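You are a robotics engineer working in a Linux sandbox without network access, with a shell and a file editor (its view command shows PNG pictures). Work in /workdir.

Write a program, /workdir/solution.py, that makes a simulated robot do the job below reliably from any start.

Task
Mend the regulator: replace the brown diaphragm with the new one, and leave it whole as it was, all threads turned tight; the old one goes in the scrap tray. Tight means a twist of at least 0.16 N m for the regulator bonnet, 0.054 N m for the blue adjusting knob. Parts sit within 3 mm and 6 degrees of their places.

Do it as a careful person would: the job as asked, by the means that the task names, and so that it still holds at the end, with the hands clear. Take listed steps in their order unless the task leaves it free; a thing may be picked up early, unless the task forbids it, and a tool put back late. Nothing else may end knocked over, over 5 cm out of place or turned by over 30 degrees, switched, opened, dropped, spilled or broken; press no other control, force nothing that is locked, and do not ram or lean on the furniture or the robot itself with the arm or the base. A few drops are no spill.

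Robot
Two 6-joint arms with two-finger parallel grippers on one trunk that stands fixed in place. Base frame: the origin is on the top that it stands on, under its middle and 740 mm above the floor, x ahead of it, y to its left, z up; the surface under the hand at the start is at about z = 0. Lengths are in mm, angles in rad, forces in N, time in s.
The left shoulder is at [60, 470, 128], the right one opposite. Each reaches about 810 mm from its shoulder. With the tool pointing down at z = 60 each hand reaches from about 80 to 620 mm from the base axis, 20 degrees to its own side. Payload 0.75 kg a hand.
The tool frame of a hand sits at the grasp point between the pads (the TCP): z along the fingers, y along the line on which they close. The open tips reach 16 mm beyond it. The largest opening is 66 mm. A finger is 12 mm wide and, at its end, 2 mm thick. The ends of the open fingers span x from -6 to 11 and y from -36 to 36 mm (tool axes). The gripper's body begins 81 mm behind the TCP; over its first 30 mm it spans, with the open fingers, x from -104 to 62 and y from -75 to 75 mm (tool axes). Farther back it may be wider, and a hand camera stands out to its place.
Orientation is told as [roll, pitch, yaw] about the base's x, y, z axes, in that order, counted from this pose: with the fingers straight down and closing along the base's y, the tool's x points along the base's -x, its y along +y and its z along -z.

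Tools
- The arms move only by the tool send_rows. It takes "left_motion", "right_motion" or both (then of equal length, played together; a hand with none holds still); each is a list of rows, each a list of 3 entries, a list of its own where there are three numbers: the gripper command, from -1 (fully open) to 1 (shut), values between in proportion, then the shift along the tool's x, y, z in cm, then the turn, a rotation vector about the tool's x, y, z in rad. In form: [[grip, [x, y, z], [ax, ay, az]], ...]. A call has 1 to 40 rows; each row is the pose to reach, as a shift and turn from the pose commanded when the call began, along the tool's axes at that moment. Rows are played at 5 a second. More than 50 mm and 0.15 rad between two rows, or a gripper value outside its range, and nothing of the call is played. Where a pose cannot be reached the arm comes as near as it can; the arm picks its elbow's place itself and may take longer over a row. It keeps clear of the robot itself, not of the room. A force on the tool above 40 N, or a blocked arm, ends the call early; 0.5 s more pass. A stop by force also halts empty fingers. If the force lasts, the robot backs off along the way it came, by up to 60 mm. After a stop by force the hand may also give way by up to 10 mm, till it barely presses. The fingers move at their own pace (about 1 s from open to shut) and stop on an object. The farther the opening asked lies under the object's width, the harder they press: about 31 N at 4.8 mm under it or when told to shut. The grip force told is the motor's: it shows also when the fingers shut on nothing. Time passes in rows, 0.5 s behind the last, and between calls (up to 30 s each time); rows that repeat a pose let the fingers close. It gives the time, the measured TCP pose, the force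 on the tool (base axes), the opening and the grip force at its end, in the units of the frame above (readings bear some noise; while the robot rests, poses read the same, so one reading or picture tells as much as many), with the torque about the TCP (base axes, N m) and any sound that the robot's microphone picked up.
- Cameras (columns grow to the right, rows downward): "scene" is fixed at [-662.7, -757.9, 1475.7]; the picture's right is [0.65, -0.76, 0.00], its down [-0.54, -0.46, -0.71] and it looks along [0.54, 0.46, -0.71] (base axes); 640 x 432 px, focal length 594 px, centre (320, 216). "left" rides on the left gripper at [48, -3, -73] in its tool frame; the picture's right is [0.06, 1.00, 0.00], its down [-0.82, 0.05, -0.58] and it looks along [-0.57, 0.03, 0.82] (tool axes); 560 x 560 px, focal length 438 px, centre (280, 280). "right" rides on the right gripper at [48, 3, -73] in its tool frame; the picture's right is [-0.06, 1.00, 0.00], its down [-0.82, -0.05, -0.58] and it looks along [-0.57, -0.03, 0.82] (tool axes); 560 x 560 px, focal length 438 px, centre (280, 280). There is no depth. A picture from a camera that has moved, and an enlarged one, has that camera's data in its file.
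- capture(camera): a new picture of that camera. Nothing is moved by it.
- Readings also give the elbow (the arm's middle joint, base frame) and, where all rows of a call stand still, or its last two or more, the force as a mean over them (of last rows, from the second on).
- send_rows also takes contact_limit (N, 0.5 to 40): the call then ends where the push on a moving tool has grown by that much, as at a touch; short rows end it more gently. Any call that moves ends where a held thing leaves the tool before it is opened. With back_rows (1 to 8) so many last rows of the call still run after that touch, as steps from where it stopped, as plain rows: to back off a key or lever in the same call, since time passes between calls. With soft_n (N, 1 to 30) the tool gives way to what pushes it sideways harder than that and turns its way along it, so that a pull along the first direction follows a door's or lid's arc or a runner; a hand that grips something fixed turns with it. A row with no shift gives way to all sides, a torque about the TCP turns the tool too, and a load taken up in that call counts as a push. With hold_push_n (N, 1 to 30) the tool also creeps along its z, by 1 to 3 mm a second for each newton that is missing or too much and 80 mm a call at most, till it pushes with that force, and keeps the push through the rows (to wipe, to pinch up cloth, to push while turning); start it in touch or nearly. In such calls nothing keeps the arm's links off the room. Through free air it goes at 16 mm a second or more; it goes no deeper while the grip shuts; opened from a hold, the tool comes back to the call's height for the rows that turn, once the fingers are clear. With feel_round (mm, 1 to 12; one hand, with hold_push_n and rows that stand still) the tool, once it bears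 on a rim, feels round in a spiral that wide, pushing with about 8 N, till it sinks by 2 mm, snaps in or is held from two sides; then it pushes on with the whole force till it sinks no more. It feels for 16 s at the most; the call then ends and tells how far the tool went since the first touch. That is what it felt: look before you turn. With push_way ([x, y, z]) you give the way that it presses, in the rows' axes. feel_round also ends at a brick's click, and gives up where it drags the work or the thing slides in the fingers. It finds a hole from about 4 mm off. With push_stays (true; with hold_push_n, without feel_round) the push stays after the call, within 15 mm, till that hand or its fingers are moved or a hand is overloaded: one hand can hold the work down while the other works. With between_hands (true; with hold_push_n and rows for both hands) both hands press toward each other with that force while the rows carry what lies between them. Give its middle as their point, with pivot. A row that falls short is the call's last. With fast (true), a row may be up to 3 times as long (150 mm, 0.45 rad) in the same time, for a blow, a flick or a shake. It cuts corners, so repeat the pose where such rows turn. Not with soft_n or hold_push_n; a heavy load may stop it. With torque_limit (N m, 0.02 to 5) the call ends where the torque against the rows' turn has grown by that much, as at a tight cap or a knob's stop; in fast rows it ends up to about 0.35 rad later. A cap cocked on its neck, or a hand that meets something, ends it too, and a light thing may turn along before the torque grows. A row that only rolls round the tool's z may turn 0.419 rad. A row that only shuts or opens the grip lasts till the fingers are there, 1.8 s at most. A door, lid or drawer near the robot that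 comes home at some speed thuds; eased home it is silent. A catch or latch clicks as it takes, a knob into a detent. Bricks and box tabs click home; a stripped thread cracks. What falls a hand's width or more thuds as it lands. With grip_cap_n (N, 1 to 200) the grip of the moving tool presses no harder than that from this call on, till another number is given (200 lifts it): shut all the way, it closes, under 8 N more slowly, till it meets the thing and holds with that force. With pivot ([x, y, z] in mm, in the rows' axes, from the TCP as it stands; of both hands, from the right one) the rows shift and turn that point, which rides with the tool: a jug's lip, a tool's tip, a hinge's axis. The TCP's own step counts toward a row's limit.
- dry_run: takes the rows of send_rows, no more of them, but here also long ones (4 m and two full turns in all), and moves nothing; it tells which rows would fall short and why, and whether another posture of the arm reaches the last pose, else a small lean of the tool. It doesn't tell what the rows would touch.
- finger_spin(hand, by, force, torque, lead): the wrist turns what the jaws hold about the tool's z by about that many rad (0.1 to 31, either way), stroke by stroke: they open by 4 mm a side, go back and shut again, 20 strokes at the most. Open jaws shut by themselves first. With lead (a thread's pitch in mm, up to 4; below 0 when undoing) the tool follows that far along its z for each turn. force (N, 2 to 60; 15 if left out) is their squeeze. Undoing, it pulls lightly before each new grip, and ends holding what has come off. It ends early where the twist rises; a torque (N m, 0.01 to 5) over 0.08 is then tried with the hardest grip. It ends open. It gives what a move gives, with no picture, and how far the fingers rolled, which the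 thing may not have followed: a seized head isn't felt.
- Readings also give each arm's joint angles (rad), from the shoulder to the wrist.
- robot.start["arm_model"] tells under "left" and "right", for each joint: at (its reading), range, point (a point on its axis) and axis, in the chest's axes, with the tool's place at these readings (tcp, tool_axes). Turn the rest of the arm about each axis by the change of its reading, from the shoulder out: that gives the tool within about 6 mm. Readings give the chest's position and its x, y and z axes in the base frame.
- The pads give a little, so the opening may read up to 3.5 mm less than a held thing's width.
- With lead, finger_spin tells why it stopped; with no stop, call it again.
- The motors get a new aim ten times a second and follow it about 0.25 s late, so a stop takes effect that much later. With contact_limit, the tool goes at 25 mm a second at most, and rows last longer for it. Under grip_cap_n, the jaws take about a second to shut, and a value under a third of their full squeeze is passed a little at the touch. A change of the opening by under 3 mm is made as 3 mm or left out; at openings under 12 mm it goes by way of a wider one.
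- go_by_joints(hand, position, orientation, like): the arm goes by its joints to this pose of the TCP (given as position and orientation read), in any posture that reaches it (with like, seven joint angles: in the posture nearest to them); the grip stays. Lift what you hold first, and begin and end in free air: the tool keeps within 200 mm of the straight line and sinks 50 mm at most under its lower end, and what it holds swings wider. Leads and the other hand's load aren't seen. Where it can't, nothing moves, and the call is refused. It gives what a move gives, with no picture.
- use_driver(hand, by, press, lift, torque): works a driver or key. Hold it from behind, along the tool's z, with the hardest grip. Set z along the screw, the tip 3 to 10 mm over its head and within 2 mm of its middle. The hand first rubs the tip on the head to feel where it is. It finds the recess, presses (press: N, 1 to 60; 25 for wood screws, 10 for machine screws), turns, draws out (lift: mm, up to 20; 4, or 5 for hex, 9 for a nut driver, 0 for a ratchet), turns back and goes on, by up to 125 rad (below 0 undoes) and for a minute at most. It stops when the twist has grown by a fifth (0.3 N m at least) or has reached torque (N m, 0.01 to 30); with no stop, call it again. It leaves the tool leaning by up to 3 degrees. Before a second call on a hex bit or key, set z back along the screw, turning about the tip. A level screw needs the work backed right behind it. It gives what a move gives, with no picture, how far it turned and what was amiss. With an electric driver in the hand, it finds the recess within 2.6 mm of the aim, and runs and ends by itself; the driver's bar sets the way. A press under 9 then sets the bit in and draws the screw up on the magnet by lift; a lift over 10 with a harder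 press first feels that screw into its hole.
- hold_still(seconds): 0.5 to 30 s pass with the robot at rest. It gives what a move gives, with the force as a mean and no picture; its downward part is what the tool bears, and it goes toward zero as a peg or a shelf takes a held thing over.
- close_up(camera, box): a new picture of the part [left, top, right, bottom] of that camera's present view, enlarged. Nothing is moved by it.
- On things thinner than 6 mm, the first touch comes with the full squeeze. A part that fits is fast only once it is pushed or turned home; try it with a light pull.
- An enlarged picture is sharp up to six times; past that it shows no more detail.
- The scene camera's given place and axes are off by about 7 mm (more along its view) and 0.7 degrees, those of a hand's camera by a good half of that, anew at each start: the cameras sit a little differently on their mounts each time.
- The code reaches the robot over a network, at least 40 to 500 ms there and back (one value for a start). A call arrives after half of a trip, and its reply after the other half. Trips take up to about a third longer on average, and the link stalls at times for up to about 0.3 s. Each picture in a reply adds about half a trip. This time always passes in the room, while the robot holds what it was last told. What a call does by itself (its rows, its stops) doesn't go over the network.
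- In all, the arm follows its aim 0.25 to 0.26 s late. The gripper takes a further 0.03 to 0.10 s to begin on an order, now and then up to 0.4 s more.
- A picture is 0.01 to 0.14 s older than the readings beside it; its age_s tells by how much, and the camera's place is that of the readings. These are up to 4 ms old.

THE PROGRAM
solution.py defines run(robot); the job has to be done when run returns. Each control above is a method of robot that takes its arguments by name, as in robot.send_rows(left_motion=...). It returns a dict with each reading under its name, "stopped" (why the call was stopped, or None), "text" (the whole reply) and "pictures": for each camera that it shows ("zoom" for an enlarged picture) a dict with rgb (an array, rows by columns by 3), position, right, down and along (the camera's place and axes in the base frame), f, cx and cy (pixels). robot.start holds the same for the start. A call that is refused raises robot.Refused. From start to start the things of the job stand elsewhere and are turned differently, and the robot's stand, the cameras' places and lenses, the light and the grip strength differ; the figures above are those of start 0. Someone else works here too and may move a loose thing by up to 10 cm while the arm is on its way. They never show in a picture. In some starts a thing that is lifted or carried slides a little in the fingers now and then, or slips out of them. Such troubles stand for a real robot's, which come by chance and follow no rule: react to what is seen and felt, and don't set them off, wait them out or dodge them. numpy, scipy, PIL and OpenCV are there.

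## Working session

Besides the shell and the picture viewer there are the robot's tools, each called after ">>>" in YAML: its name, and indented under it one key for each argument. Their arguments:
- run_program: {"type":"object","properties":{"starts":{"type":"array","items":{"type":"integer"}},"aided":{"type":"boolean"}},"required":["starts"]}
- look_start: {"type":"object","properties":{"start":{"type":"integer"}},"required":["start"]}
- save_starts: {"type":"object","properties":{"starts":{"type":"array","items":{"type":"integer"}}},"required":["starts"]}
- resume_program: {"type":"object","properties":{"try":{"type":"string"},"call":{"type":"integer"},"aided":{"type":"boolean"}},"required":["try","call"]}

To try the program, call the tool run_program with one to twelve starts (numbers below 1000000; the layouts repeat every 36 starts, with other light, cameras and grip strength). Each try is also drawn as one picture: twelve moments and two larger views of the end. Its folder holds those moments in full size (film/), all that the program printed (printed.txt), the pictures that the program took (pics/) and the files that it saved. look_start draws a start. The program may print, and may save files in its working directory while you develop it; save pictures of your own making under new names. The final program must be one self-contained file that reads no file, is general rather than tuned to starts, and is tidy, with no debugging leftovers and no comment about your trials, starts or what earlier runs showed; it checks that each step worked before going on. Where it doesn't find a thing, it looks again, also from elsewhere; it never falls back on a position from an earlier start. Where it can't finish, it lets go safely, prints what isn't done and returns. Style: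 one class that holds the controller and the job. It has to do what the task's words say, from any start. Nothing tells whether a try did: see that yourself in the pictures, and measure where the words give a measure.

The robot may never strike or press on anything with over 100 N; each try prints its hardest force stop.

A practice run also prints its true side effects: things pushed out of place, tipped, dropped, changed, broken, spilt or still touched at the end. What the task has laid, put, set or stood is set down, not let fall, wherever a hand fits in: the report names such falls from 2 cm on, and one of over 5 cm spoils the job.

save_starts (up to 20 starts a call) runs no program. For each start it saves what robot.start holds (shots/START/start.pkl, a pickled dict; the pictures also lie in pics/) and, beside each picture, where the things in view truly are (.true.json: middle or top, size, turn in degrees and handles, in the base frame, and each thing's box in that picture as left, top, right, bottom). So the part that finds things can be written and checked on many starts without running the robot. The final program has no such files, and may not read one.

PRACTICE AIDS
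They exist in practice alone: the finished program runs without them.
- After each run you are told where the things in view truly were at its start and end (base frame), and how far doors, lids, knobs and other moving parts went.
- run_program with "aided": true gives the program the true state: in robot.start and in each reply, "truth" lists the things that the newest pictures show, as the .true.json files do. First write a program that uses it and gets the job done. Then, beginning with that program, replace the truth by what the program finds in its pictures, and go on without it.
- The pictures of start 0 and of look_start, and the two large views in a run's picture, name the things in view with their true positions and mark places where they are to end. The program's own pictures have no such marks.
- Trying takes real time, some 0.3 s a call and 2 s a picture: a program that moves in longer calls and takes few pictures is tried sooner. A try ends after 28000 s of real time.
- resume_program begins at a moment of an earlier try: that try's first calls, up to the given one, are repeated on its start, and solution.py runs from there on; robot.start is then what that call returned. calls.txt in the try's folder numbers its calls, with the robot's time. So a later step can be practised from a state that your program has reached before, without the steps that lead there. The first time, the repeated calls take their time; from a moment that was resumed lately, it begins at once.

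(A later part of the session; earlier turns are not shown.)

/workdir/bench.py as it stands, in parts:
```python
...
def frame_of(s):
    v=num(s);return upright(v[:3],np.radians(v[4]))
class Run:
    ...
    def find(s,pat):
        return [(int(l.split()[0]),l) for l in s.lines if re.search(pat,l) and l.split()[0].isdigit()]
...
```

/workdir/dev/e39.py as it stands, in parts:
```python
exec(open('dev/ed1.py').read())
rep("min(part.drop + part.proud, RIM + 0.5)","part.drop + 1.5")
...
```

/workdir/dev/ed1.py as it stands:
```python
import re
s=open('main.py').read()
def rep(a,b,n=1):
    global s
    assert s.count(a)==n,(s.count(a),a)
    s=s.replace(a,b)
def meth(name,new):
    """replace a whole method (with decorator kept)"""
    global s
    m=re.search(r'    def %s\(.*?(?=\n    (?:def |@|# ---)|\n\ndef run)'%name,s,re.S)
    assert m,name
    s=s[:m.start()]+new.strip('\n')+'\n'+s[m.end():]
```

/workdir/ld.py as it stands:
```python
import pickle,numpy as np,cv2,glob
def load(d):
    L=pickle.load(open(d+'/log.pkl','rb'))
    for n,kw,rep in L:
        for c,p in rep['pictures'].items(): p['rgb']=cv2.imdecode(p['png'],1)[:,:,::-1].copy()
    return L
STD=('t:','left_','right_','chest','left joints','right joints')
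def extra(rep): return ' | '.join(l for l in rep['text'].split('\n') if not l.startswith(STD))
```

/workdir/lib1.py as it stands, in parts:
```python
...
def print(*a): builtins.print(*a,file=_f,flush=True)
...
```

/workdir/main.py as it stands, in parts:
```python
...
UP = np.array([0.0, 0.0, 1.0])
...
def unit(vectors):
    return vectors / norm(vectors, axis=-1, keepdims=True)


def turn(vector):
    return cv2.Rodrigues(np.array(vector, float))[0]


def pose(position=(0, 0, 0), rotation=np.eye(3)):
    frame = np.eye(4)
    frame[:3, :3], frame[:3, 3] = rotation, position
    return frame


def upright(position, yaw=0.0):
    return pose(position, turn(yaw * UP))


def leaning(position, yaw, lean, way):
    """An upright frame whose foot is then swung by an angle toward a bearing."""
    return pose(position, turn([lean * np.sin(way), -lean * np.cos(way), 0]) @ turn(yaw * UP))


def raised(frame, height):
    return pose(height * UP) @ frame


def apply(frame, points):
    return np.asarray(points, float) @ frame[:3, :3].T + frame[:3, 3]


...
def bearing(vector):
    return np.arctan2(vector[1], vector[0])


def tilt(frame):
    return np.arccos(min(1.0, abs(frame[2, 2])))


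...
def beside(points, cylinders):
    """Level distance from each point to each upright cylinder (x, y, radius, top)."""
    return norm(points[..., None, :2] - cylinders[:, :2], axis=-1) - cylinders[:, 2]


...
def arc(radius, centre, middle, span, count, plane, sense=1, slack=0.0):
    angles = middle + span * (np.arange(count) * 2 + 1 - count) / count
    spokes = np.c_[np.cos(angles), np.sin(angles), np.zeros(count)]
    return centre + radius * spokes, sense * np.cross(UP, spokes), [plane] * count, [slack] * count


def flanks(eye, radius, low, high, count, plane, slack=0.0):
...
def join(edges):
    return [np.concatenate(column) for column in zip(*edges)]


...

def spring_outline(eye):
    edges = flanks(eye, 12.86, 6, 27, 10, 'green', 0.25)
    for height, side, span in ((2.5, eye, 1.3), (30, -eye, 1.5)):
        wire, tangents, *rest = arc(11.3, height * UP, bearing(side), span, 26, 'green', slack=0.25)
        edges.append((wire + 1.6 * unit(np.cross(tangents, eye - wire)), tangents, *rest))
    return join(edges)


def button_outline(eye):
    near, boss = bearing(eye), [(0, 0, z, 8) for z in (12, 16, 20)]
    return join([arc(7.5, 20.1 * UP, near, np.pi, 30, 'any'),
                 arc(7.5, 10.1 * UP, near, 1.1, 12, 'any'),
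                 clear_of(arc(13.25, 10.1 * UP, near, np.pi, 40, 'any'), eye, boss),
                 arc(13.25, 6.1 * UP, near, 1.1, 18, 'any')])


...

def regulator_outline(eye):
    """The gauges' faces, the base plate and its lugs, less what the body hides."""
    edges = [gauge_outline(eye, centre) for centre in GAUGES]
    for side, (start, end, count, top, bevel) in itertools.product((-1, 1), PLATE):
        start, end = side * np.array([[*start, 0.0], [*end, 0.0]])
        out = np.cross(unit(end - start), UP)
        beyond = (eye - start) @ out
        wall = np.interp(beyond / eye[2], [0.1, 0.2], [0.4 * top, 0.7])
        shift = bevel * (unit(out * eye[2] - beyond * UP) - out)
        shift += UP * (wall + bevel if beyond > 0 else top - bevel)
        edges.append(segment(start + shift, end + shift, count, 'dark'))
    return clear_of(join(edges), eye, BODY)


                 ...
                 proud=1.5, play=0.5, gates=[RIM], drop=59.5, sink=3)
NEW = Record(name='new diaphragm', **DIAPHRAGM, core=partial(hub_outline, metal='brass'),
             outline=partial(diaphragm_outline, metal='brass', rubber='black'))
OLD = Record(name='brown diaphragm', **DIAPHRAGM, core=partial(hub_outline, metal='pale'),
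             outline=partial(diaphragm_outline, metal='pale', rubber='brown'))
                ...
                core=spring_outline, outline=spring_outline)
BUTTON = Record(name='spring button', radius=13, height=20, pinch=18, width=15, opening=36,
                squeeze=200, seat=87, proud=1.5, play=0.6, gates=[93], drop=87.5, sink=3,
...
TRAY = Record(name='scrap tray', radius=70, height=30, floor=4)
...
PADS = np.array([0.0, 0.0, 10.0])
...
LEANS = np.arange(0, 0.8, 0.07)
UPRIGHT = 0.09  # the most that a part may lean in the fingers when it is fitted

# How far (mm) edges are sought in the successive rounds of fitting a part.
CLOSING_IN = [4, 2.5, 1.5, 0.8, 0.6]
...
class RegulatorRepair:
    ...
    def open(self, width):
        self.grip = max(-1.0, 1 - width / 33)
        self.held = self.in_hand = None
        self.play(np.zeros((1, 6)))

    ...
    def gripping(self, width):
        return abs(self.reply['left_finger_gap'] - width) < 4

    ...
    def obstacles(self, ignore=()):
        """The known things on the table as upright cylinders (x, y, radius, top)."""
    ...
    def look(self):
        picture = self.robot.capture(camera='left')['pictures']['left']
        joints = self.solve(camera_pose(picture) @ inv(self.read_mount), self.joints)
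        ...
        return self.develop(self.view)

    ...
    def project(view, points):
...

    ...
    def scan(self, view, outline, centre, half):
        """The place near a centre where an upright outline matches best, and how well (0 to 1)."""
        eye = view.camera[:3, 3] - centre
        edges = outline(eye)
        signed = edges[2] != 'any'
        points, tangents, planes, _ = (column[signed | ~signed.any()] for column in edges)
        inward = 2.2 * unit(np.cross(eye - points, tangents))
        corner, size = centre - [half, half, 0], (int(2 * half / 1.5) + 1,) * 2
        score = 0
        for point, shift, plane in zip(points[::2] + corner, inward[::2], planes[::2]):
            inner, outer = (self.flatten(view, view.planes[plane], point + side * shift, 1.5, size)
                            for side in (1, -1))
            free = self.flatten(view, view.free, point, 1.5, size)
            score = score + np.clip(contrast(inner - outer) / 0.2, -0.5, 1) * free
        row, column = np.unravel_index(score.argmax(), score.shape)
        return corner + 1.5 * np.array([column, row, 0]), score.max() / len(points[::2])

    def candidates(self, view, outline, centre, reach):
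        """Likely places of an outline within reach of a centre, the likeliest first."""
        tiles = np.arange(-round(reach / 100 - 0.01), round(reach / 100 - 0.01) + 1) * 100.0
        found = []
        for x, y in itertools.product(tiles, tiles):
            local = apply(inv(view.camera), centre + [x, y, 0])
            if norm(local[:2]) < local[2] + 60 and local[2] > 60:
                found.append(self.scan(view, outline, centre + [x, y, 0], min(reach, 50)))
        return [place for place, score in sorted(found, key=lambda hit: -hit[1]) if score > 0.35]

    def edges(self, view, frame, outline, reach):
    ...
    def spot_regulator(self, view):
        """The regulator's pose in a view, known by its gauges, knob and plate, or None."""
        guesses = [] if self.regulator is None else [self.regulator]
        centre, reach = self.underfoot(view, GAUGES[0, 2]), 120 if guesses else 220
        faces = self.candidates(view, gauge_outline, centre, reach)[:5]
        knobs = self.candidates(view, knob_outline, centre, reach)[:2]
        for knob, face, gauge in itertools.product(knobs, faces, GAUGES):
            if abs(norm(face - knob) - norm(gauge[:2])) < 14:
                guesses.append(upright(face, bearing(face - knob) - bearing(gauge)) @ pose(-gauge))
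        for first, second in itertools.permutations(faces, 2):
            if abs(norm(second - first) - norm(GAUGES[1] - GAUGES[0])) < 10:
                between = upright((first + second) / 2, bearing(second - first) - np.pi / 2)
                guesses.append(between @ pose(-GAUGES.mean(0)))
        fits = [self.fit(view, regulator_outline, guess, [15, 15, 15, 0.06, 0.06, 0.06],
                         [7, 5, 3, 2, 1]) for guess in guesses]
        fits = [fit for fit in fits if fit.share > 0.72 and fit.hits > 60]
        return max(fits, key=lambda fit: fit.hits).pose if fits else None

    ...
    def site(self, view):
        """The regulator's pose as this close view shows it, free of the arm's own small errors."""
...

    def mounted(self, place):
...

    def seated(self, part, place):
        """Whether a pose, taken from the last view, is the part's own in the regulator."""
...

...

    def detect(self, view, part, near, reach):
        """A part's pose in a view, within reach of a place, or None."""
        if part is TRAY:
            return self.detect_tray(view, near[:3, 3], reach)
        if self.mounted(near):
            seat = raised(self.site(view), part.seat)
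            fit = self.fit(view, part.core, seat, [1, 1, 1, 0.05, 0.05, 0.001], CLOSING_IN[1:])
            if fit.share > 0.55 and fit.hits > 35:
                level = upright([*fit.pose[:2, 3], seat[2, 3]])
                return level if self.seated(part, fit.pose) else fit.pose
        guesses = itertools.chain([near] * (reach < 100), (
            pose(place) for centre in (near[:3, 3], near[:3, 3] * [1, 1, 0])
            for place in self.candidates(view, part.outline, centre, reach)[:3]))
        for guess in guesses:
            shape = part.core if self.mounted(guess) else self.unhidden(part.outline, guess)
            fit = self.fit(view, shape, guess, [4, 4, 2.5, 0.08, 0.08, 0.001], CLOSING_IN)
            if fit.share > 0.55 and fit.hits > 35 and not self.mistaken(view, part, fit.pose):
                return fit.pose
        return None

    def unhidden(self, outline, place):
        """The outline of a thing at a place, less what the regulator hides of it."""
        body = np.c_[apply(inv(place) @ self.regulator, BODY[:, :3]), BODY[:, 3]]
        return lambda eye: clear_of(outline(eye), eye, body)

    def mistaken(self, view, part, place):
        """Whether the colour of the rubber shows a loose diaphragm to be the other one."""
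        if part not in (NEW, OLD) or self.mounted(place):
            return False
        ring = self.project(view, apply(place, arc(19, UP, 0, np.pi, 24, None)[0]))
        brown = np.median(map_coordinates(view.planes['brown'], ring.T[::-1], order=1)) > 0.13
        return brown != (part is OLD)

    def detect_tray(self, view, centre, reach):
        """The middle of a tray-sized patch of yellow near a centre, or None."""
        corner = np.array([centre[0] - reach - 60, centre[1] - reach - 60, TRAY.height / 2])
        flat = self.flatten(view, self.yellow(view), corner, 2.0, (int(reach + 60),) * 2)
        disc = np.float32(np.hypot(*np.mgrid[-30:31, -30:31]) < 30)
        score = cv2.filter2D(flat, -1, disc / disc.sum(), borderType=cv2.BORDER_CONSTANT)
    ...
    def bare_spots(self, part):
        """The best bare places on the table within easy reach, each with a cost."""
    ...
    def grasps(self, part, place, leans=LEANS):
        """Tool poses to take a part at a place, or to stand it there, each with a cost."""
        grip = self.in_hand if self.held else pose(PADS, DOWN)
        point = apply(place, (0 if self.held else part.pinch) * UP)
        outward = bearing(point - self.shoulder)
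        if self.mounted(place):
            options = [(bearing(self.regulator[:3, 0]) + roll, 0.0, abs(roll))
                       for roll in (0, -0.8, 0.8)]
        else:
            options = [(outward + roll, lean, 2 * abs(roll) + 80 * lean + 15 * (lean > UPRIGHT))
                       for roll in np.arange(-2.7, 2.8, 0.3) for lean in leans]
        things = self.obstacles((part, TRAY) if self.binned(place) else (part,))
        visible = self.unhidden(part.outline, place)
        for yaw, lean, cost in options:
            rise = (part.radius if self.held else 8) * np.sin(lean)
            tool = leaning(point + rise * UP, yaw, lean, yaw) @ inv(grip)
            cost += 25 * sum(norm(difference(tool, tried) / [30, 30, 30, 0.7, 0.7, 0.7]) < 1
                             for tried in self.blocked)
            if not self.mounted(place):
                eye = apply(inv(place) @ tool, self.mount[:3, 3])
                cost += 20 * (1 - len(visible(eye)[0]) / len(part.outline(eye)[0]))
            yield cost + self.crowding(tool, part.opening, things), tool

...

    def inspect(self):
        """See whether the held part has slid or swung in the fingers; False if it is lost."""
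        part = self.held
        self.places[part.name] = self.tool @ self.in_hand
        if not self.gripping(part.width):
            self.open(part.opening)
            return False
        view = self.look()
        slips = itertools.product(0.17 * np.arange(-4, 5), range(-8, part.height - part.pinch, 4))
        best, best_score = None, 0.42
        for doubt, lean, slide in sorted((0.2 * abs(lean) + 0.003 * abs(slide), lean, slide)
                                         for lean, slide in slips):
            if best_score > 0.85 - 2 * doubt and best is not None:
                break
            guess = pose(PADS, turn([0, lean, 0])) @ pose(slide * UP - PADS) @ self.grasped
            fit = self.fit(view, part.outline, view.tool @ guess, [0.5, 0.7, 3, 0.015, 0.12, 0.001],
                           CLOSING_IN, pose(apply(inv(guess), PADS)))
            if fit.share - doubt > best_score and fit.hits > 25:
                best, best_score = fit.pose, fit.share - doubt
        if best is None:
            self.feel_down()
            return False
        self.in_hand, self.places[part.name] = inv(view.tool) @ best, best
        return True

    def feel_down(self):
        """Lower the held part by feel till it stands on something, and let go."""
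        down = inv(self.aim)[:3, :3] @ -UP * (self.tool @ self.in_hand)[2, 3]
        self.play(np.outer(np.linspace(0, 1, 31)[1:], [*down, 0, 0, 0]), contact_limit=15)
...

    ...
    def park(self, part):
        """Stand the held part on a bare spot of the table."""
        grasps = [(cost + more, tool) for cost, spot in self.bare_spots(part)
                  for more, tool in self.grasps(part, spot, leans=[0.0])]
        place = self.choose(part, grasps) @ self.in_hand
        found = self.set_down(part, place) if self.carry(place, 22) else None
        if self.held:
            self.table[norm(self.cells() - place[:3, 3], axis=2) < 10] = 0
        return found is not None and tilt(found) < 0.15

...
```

View /workdir/v/a.jpg

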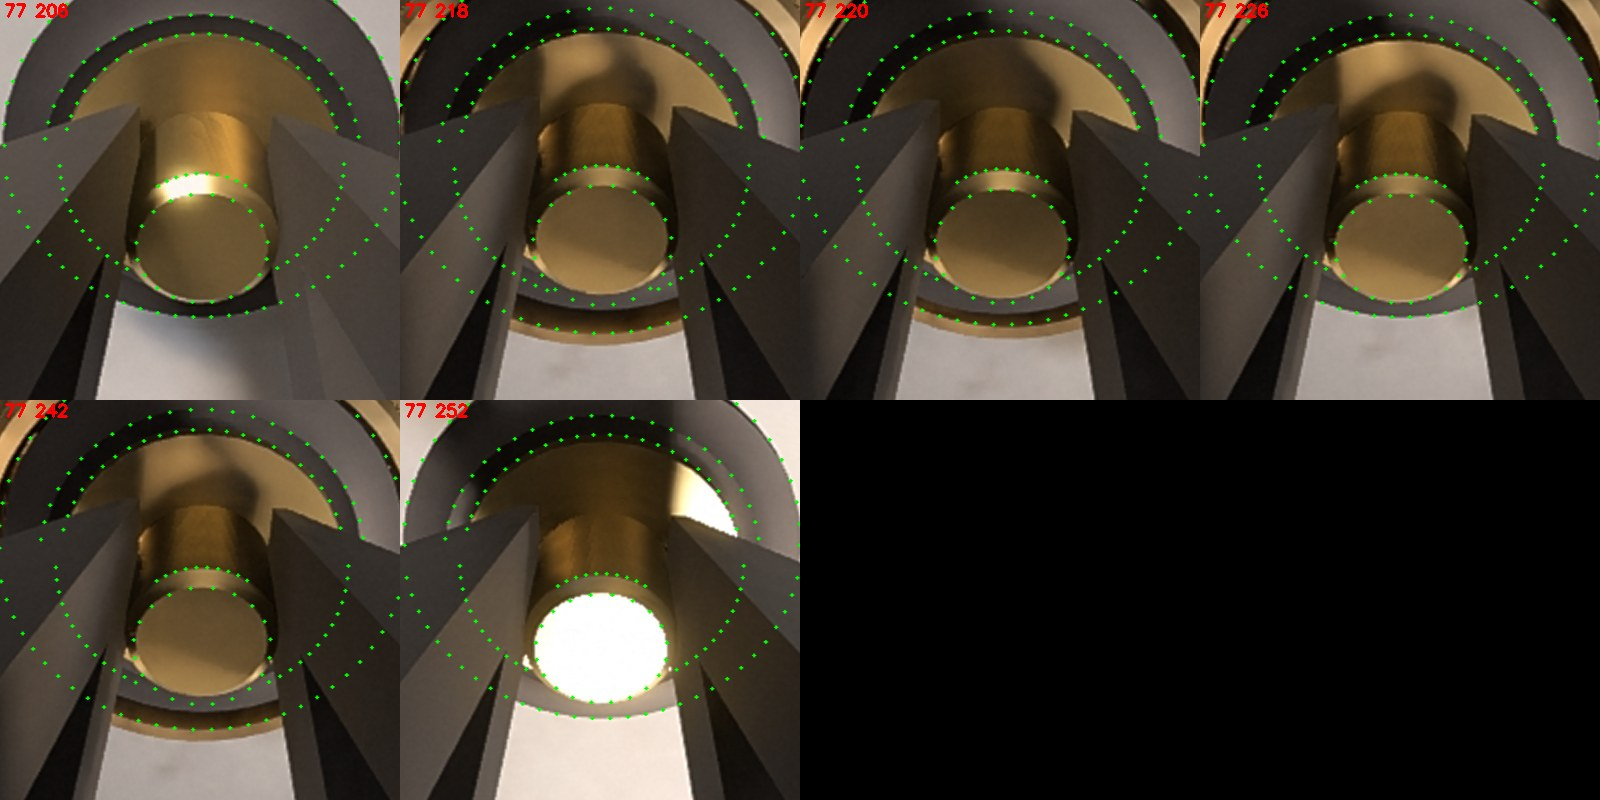

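```bash
cd /workdir && python3 - <<'E'
exec(open('dev/ed1.py').read())
a=s.index('def spring_outline');b=s.index('def button_outline')
s=s[:a]+'''def spring_outline(eye):
    edges = flanks(eye, 12.86, 6, 27, 10, 'green', 0.25)
    for height, end in ((2.5, 1), (30, -1)):
        over = np.copysign(1, eye[2] - height)
        wire, *rest = arc(11.3, height * UP, bearing(end * over * eye), 1.4, 26, 'green', over, 0.25)
        edges.append((wire + 1.6 * unit(np.cross(rest[0], eye - wire)), *rest))
    return join(edges)


'''+s[b:]
rep("""def regulator_outline(eye):""","""def turned(outline, rotation, eye):
    \"\"\"The outline of a thing that is turned about the middle of its foot.\"\"\"
    points, tangents, *rest = outline(eye @ rotation)
    return points @ rotation.T, tangents @ rotation.T, *rest


def regulator_outline(eye):""")
meth('inspect','''
    def inspect(self):
        """See whether the held part has slid or swung in the fingers; False if it is lost."""
        part = self.held
        self.places[part.name] = self.tool @ self.in_hand
        if not self.gripping(part.width):
            self.open(part.opening)
            return False
        view = self.look()
        guesses = [(-0.02, self.grasped, CLOSING_IN[2:])]
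        for lean, slide in itertools.product(0.17 * np.arange(-4, 5),
                                             range(-8, part.height - part.pinch, 4)):
            guess = pose(PADS, turn([0, lean, 0])) @ pose(slide * UP - PADS) @ self.grasped
            guesses.append((0.2 * abs(lean) + 0.003 * abs(slide), guess, CLOSING_IN))
        best, best_score = None, 0.42
        for doubt, guess, reaches in sorted(guesses, key=lambda option: option[0]):
            if best_score > 0.85 - 2 * doubt and best is not None:
                break
            fit = self.fit(view, part.outline, view.tool @ guess, [0.5, 0.7, 3, 0.015, 0.12, 0.001],
                           reaches, pose(apply(inv(guess), PADS)))
            if fit.share - doubt > best_score and fit.hits > 25:
                best, best_score = fit.pose, fit.share - doubt
        if best is None:
            self.feel_down()
            return False
        self.in_hand, self.places[part.name] = inv(view.tool) @ best, best
        return True
''')
meth('detect','''
    def detect(self, view, part, near, reach):
        """A part's pose in a view, within reach of a place, or None."""
        if part is TRAY:
            return self.detect_tray(view, near[:3, 3], reach)
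        if self.mounted(near):
            seat = raised(self.site(view), part.seat)
            fit = self.fit(view, part.core, seat, [1, 1, 1, 0.05, 0.05, 0.001], CLOSING_IN[1:])
            if fit.share > 0.55 and fit.hits > 35:
                level = upright([*fit.pose[:2, 3], seat[2, 3]])
                return level if self.seated(part, fit.pose) else fit.pose
        best, best_share = None, 0.55
        for guess in self.guesses(view, part, near, reach):
            shape = part.core if self.mounted(guess) else self.unhidden(part.outline, guess)
            fit = self.fit(view, shape, guess, [4, 4, 2.5, 0.08, 0.08, 0.001], CLOSING_IN,
                           pose(part.height / 2 * UP))
            if fit.share > best_share and fit.hits > 35 and not self.mistaken(view, part, fit.pose):
                best, best_share = fit.pose, fit.share
            if best_share > 0.75:
                break
        return best

    def guesses(self, view, part, near, reach):
        """Poses that a part may have: as last known, else standing or fallen over nearby."""
        if reach < 100:
            yield near
        floors = [near[:3, 3] * [1, 1, 0]]
        if self.mounted(near):
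            floors.append(apply(self.regulator, part.seat * UP))
        outward = bearing(near[:3, 3] - self.shoulder)
        rests = [np.eye(4)] + [leaning(rise * UP, 0, lean, outward + way)
                               for lean, rise, ways in part.rests for way in ways]
        found = [(score, pose(place, rest[:3, :3])) for floor in floors for rest in rests
                 for score, place in self.candidates(
                     view, partial(turned, part.outline, rest[:3, :3]), floor + rest[:3, 3], reach)]
        for _, guess in sorted(found, key=lambda hit: -hit[0])[:20]:
            yield guess
''')
rep('''        """Likely places of an outline within reach of a centre, the likeliest first."""''',
    '''        """Scores and likely places of an outline within reach of a centre, the best first."""''')
rep("""        return [place for place, score in sorted(found, key=lambda hit: -hit[1]) if score > 0.35]
""","""        return sorted((hit for hit in found if hit[0] > 0.35), key=lambda hit: -hit[0])
""")
rep('''        """The place near a centre where an upright outline matches best, and how well (0 to 1)."""''',
    '''        """How well (0 to 1) an outline matches at best on the level of a centre, and where."""''')
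rep("return corner + 1.5 * np.array([column, row, 0]), score.max() / len(points[::2])","return score.max() / len(points[::2]), corner + 1.5 * np.array([column, row, 0])")
rep("""        faces = self.candidates(view, gauge_outline, centre, reach)[:5]
        knobs = self.candidates(view, knob_outline, centre, reach)[:2]
""","""        faces = [place for _, place in self.candidates(view, gauge_outline, centre, reach)[:5]]
        knobs = [place for _, place in self.candidates(view, knob_outline, centre, reach)[:2]]
""")
meth('mistaken','''
    def mistaken(self, view, part, place):
        """Whether a loose thing's colour, or a known thing's place, shows it to be another."""
        if self.mounted(place):
            return False
        if beside(apply(place, part.height / 2 * UP), self.obstacles((part, TRAY))).min() < -5:
            return True
        plane, radius, height, low, high = part.colour
        ring = self.project(view, apply(place, arc(radius, height * UP, 0, np.pi, 24, None)[0]))
        return not low < np.median(map_coordinates(view.planes[plane], ring.T[::-1])) < high
''')
open('main.py','w').write(s)
E
sed -n '/^# The loose parts/,/^TRAY/p' main.py
python3 - <<'E'
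import sys; sys.path.insert(0,'/workdir')
from bench import *
# colour planes on rings of each part, over runs
import glob
def ring(j,v,f,r,z): return j.project(v,apply(f,arc(r,z*UP,0,np.pi,24,None)[0]))
rows={}
for d in sorted(glob.glob('runs/039_*')+glob.glob('runs/04[01]_*')):
    r=Run(d[5:]);j=r.job
    for nm,rad,z in (('spring button',4,20),('spring button',10.5,10),('spring',11.3,8),('bonnet',12,100),('new diaphragm',19,1),('brown diaphragm',19,1)):
        for i,l in r.find(r'detect view %s <.*-> <'%nm)[-3::2]:
            if d[-2:] in('72','80'): continue
            f=frame_of(re.findall(r'<.*?>',l)[-1]);v=r.view(i)
            if nm=='spring' and not d.startswith('runs/041'):
              for nm2,rad2,z2 in (('btn',4,46),('btnfl',10.5,36)):
                rows.setdefault((nm2,rad2),[]).append([np.median(map_coordinates(v.planes[p],ring(j,v,f,rad2,z2).T[::-1],order=1)) for p in('green','blue','brown','yellow')])
            rows.setdefault((nm,rad),[]).append([np.median(map_coordinates(v.planes[p],ring(j,v,f,rad,z).T[::-1],order=1)) for p in('green','blue','brown','yellow')])
for k,v in rows.items(): v=np.array(v);print(k,len(v),'min',v.min(0),'med',np.median(v,0),'max',v.max(0))
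E
```

```text
# The loose parts. pinch: where the pads take hold; width: the jaws' gap there; seat: height of
# the foot in the regulator; proud: how much higher it may seem to sit; play: how well it has to
# be centred to pass its gates, the heights at which it could catch; drop: where it is let go;
# sink: how far it may slide down in the fingers; core: what shows when it is in the regulator.
RIM = 62
DIAPHRAGM = dict(radius=22, height=18, pinch=13, width=14, opening=34, squeeze=200, seat=57,
                 proud=1.5, play=0.5, gates=[RIM], drop=59.5, sink=3)
NEW = Record(name='new diaphragm', **DIAPHRAGM, core=partial(hub_outline, metal='brass'),
             outline=partial(diaphragm_outline, metal='brass', rubber='black'))
OLD = Record(name='brown diaphragm', **DIAPHRAGM, core=partial(hub_outline, metal='pale'),
             outline=partial(diaphragm_outline, metal='pale', rubber='brown'))
SPRING = Record(name='spring', radius=13, height=32, pinch=18, width=26, opening=46, squeeze=18,
                seat=61, proud=2.5, play=0.7, gates=[75, RIM], drop=61, sink=8,
                core=spring_outline, outline=spring_outline)
BUTTON = Record(name='spring button', radius=13, height=20, pinch=18, width=15, opening=36,
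                squeeze=200, seat=87, proud=1.5, play=0.6, gates=[93], drop=87.5, sink=3,
                core=button_outline, outline=button_outline)
BONNET = Record(name='bonnet', radius=30, height=100, pinch=43, width=39, opening=60, squeeze=200,
                seat=56, proud=2.5, play=0.6, gates=[110, 76, RIM], drop=56, sink=38,
                core=bonnet_outline, outline=bonnet_outline)
TRAY = Record(name='scrap tray', radius=70, height=30, floor=4)
('btn', 4) 28 min [-0.05 -0.11 -0.02 -0.01] med [-0.02 -0.03  0.07  0.  ] max [0.01 0.05 0.13 0.02]
('btnfl', 10.5) 28 min [-0.06 -0.14  0.02 -0.01] med [-0.03 -0.02  0.08 -0.  ] max [0.   0.04 0.16 0.02]
('spring', 11.3) 32 min [-0.03 -0.06 -2.07 -0.  ] med [ 0.03  0.01 -0.05  0.02] max [0.88 0.04 0.1  0.21]
('bonnet', 12) 32 min [-0.29  0.34 -0.12 -0.25] med [-0.25  0.76  0.1  -0.2 ] max [-0.17  0.91  0.18 -0.1 ]
('new diaphragm', 19) 32 min [-0.03 -0.09  0.03 -0.  ] med [-0.02 -0.04  0.07  0.01] max [ 0.   -0.02  0.12  0.03]
('brown diaphragm', 19) 32 min [-0.05 -0.5   0.25  0.08] med [-0.03 -0.39  0.34  0.09] max [-0.02 -0.33  0.45  0.11]
('spring button', 4) 4 min [-0.03 -0.08  0.05 -0.  ] med [-0.02 -0.03  0.07  0.  ] max [-0.02 -0.01  0.09  0.01]
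('spring button', 10.5) 4 min [-0.03 -0.11  0.05 -0.  ] med [-0.02 -0.04  0.09  0.  ] max [-0.02 -0.01  0.12  0.02]
```

```bash
cd /workdir && python3 - <<'E'
exec(open('dev/ed1.py').read())
a=s.index('# The loose parts.');b=s.index('TRAY = Record')
s=s[:a]+'''# The loose parts.
#   pinch, width: where the pads take hold, and the jaws' gap there
#   sink: how far the part may slide down in the fingers
#   seat, proud: height of its foot in the regulator, and how much higher it may seem to sit
#   gates, play: heights at which it could catch going in, and how well it has to be centred
#   drop: the height at which it is let go
#   core: what shows of its outline in the regulator
#   colour: a ring on it (radius, height), and the plane and range of that ring's colour
#   rests: how it can lie fallen over (lean, height of its foot, bearings from the outward one)
RIM = 62
DIAPHRAGM = dict(radius=22, height=18, pinch=13, width=14, opening=34, squeeze=200, sink=3,
                 seat=57, proud=1.5, gates=[RIM], play=0.5, drop=59.5, rests=[])
NEW = Record(name='new diaphragm', **DIAPHRAGM, colour=(19, 1, 'brown', -0.5, 0.14),
             outline=partial(diaphragm_outline, metal='brass', rubber='black'),
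             core=partial(hub_outline, metal='brass'))
OLD = Record(name='brown diaphragm', **DIAPHRAGM, colour=(19, 1, 'brown', 0.14, np.inf),
             outline=partial(diaphragm_outline, metal='pale', rubber='brown'),
             core=partial(hub_outline, metal='pale'))
SPRING = Record(name='spring', radius=13, height=32, pinch=17, width=26, opening=46, squeeze=18,
                sink=8, seat=61, proud=2.5, gates=[75, RIM], play=0.7, drop=61,
                outline=spring_outline, core=spring_outline, colour=(11, 16, 'pale', 0.6, np.inf),
                rests=[(np.pi / 2, 13, np.linspace(-1.47, 1.47, 16))])
BUTTON = Record(name='spring button', radius=13, height=20, pinch=18, width=15, opening=36,
                squeeze=200, sink=3, seat=87, proud=1.5, gates=[93], play=0.7, drop=87.5,
                outline=button_outline, core=button_outline, colour=(10, 10, 'yellow', -0.06, 0.06),
                rests=[(0.75, 4.7, np.linspace(-3, 3, 20))])
BONNET = Record(name='bonnet', radius=30, height=100, pinch=43, width=39, opening=60, squeeze=200,
                sink=38, seat=56, proud=2.5, gates=[110, 76, RIM], play=0.6, drop=56,
                outline=bonnet_outline, core=bonnet_outline, colour=(12, 100, 'blue', 0.1, np.inf),
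                rests=[])
'''+s[b:]
rep("plane, radius, height, low, high = part.colour","radius, height, plane, low, high = part.colour")
rep("""        return not low < np.median(map_coordinates(view.planes[plane], ring.T[::-1])) < high
""","""        colour = np.median(map_coordinates(view.planes[plane], ring.T[::-1], order=1))
        return not low < colour < high
""")
rep("""        if self.mounted(place):
            options = [(bearing(self.regulator""","""        if tilt(place) > FALLEN:
            options = [(bearing(-side * place[:3, 2]), side * lean, 60 * (tilt(place) - lean))
                       for side in (1, -1) for lean in leans if 0 <= tilt(place) - lean < 1]
        elif self.mounted(place):
            options = [(bearing(self.regulator""")
rep("""            options = [(outward + roll, lean, 2 * abs(roll) + 80 * lean + 15 * (lean > UPRIGHT))
                       for roll in np.arange(-2.7, 2.8, 0.3) for lean in leans]
""","""            options = [(outward + roll, lean,
                        2 * abs(roll) + 80 * abs(lean) + 15 * (abs(lean) > UPRIGHT))
                       for roll in np.arange(-2.7, 2.8, 0.3) for lean in leans]
""")
rep("rise = (part.radius if self.held else 8) * np.sin(lean)","rise = (part.radius if self.held else 8) * np.sin(abs(abs(lean) - tilt(place)))")
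rep("""        grasps = [(cost + more, tool) for cost, spot in self.bare_spots(part)
                  for more, tool in self.grasps(part, spot, leans=[0.0])]
""","""        leans = [0.0, 0.3, -0.3] if tilt(self.in_hand) > FALLEN else [0.0]
        grasps = [(cost + more, tool) for cost, spot in self.bare_spots(part)
                  for more, tool in self.grasps(part, spot, leans)]
""")
rep("""UPRIGHT = 0.09  # the most that a part may lean in the fingers when it is fitted
""","""UPRIGHT = 0.09  # the most that a part may lean in the fingers when it is fitted
FALLEN = 0.45  # a part that leans more is taken with the hand leaning the same way
""")
open('main.py','w').write(s)
E
sed -n '/    def grasps/,/    def choose/p' main.py; sed -n '/    def pick/,/    def take/p' main.py
```

```text
    def grasps(self, part, place, leans=LEANS):
        """Tool poses to take a part at a place, or to stand it there, each with a cost."""
        grip = self.in_hand if self.held else pose(PADS, DOWN)
        point = apply(place, (0 if self.held else part.pinch) * UP)
        outward = bearing(point - self.shoulder)
        if tilt(place) > FALLEN:
            options = [(bearing(-side * place[:3, 2]), side * lean, 60 * (tilt(place) - lean))
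                       for side in (1, -1) for lean in leans if 0 <= tilt(place) - lean < 1]
        elif self.mounted(place):
            options = [(bearing(self.regulator[:3, 0]) + roll, 0.0, abs(roll))
                       for roll in (0, -0.8, 0.8)]
        else:
            options = [(outward + roll, lean,
                        2 * abs(roll) + 80 * abs(lean) + 15 * (abs(lean) > UPRIGHT))
                       for roll in np.arange(-2.7, 2.8, 0.3) for lean in leans]
        things = self.obstacles((part, TRAY) if self.binned(place) else (part,))
        visible = self.unhidden(part.outline, place)
        for yaw, lean, cost in options:
            rise = (part.radius if self.held else 8) * np.sin(abs(abs(lean) - tilt(place)))
            tool = leaning(point + rise * UP, yaw, lean, yaw) @ inv(grip)
            cost += 25 * sum(norm(difference(tool, tried) / [30, 30, 30, 0.7, 0.7, 0.7]) < 1
                             for tried in self.blocked)
            if not self.mounted(place):
                eye = apply(inv(place) @ tool, self.mount[:3, 3])
                cost += 20 * (1 - len(visible(eye)[0]) / len(part.outline(eye)[0]))
            yield cost + self.crowding(tool, part.opening, things), tool

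    def choose(self, part, grasps):
    def pick(self, part):
        """Take hold of a part, looking at it anew on the way down; False if that fails."""
        self.open(part.opening)
        place = self.places[part.name]
        grasp = self.choose(part, self.grasps(part, place))
        above = part.height - part.pinch + 24
        if not self.travel(grasp @ pose(-above * UP)):
            self.blocked.append(grasp)
            return False
        for back in (above, 0, 0):
            found = self.detect(self.look(), part, place, 40)
            if found is None or (back == 0 and apart(found, place) > 6):
                self.blocked.append(grasp)
                self.move(self.tool @ pose(-(above - back) * UP), 12)
                self.relocate(part)
                return False
            shift = apply(found, part.pinch * UP) - apply(place, part.pinch * UP)
            place = self.places[part.name] = found
            grasp = pose(shift) @ grasp
            if norm(shift) > 15:
                return False
            if back:
                self.settle(grasp @ pose(-back * UP), 2.0, 3.0)
                self.move(raised(grasp, 2), 8)
            elif self.settle(grasp, 1.1, 1.4, tries=0):
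                break
            if not self.settle(grasp, 0.9, 1.2) and not self.settle(grasp, 2.0, 2.0, tries=0):
                break
        if self.settle(grasp, 2.0, 2.0, tries=0):
            self.shut(part.squeeze)
            if self.take(part, place):
                return self.lift(place[2, 3] + (18 if self.mounted(place) else 12))
        self.blocked.append(grasp)
        self.move(grasp @ pose(-above * UP), 8)
        return False

    def take(self, part, place):
```

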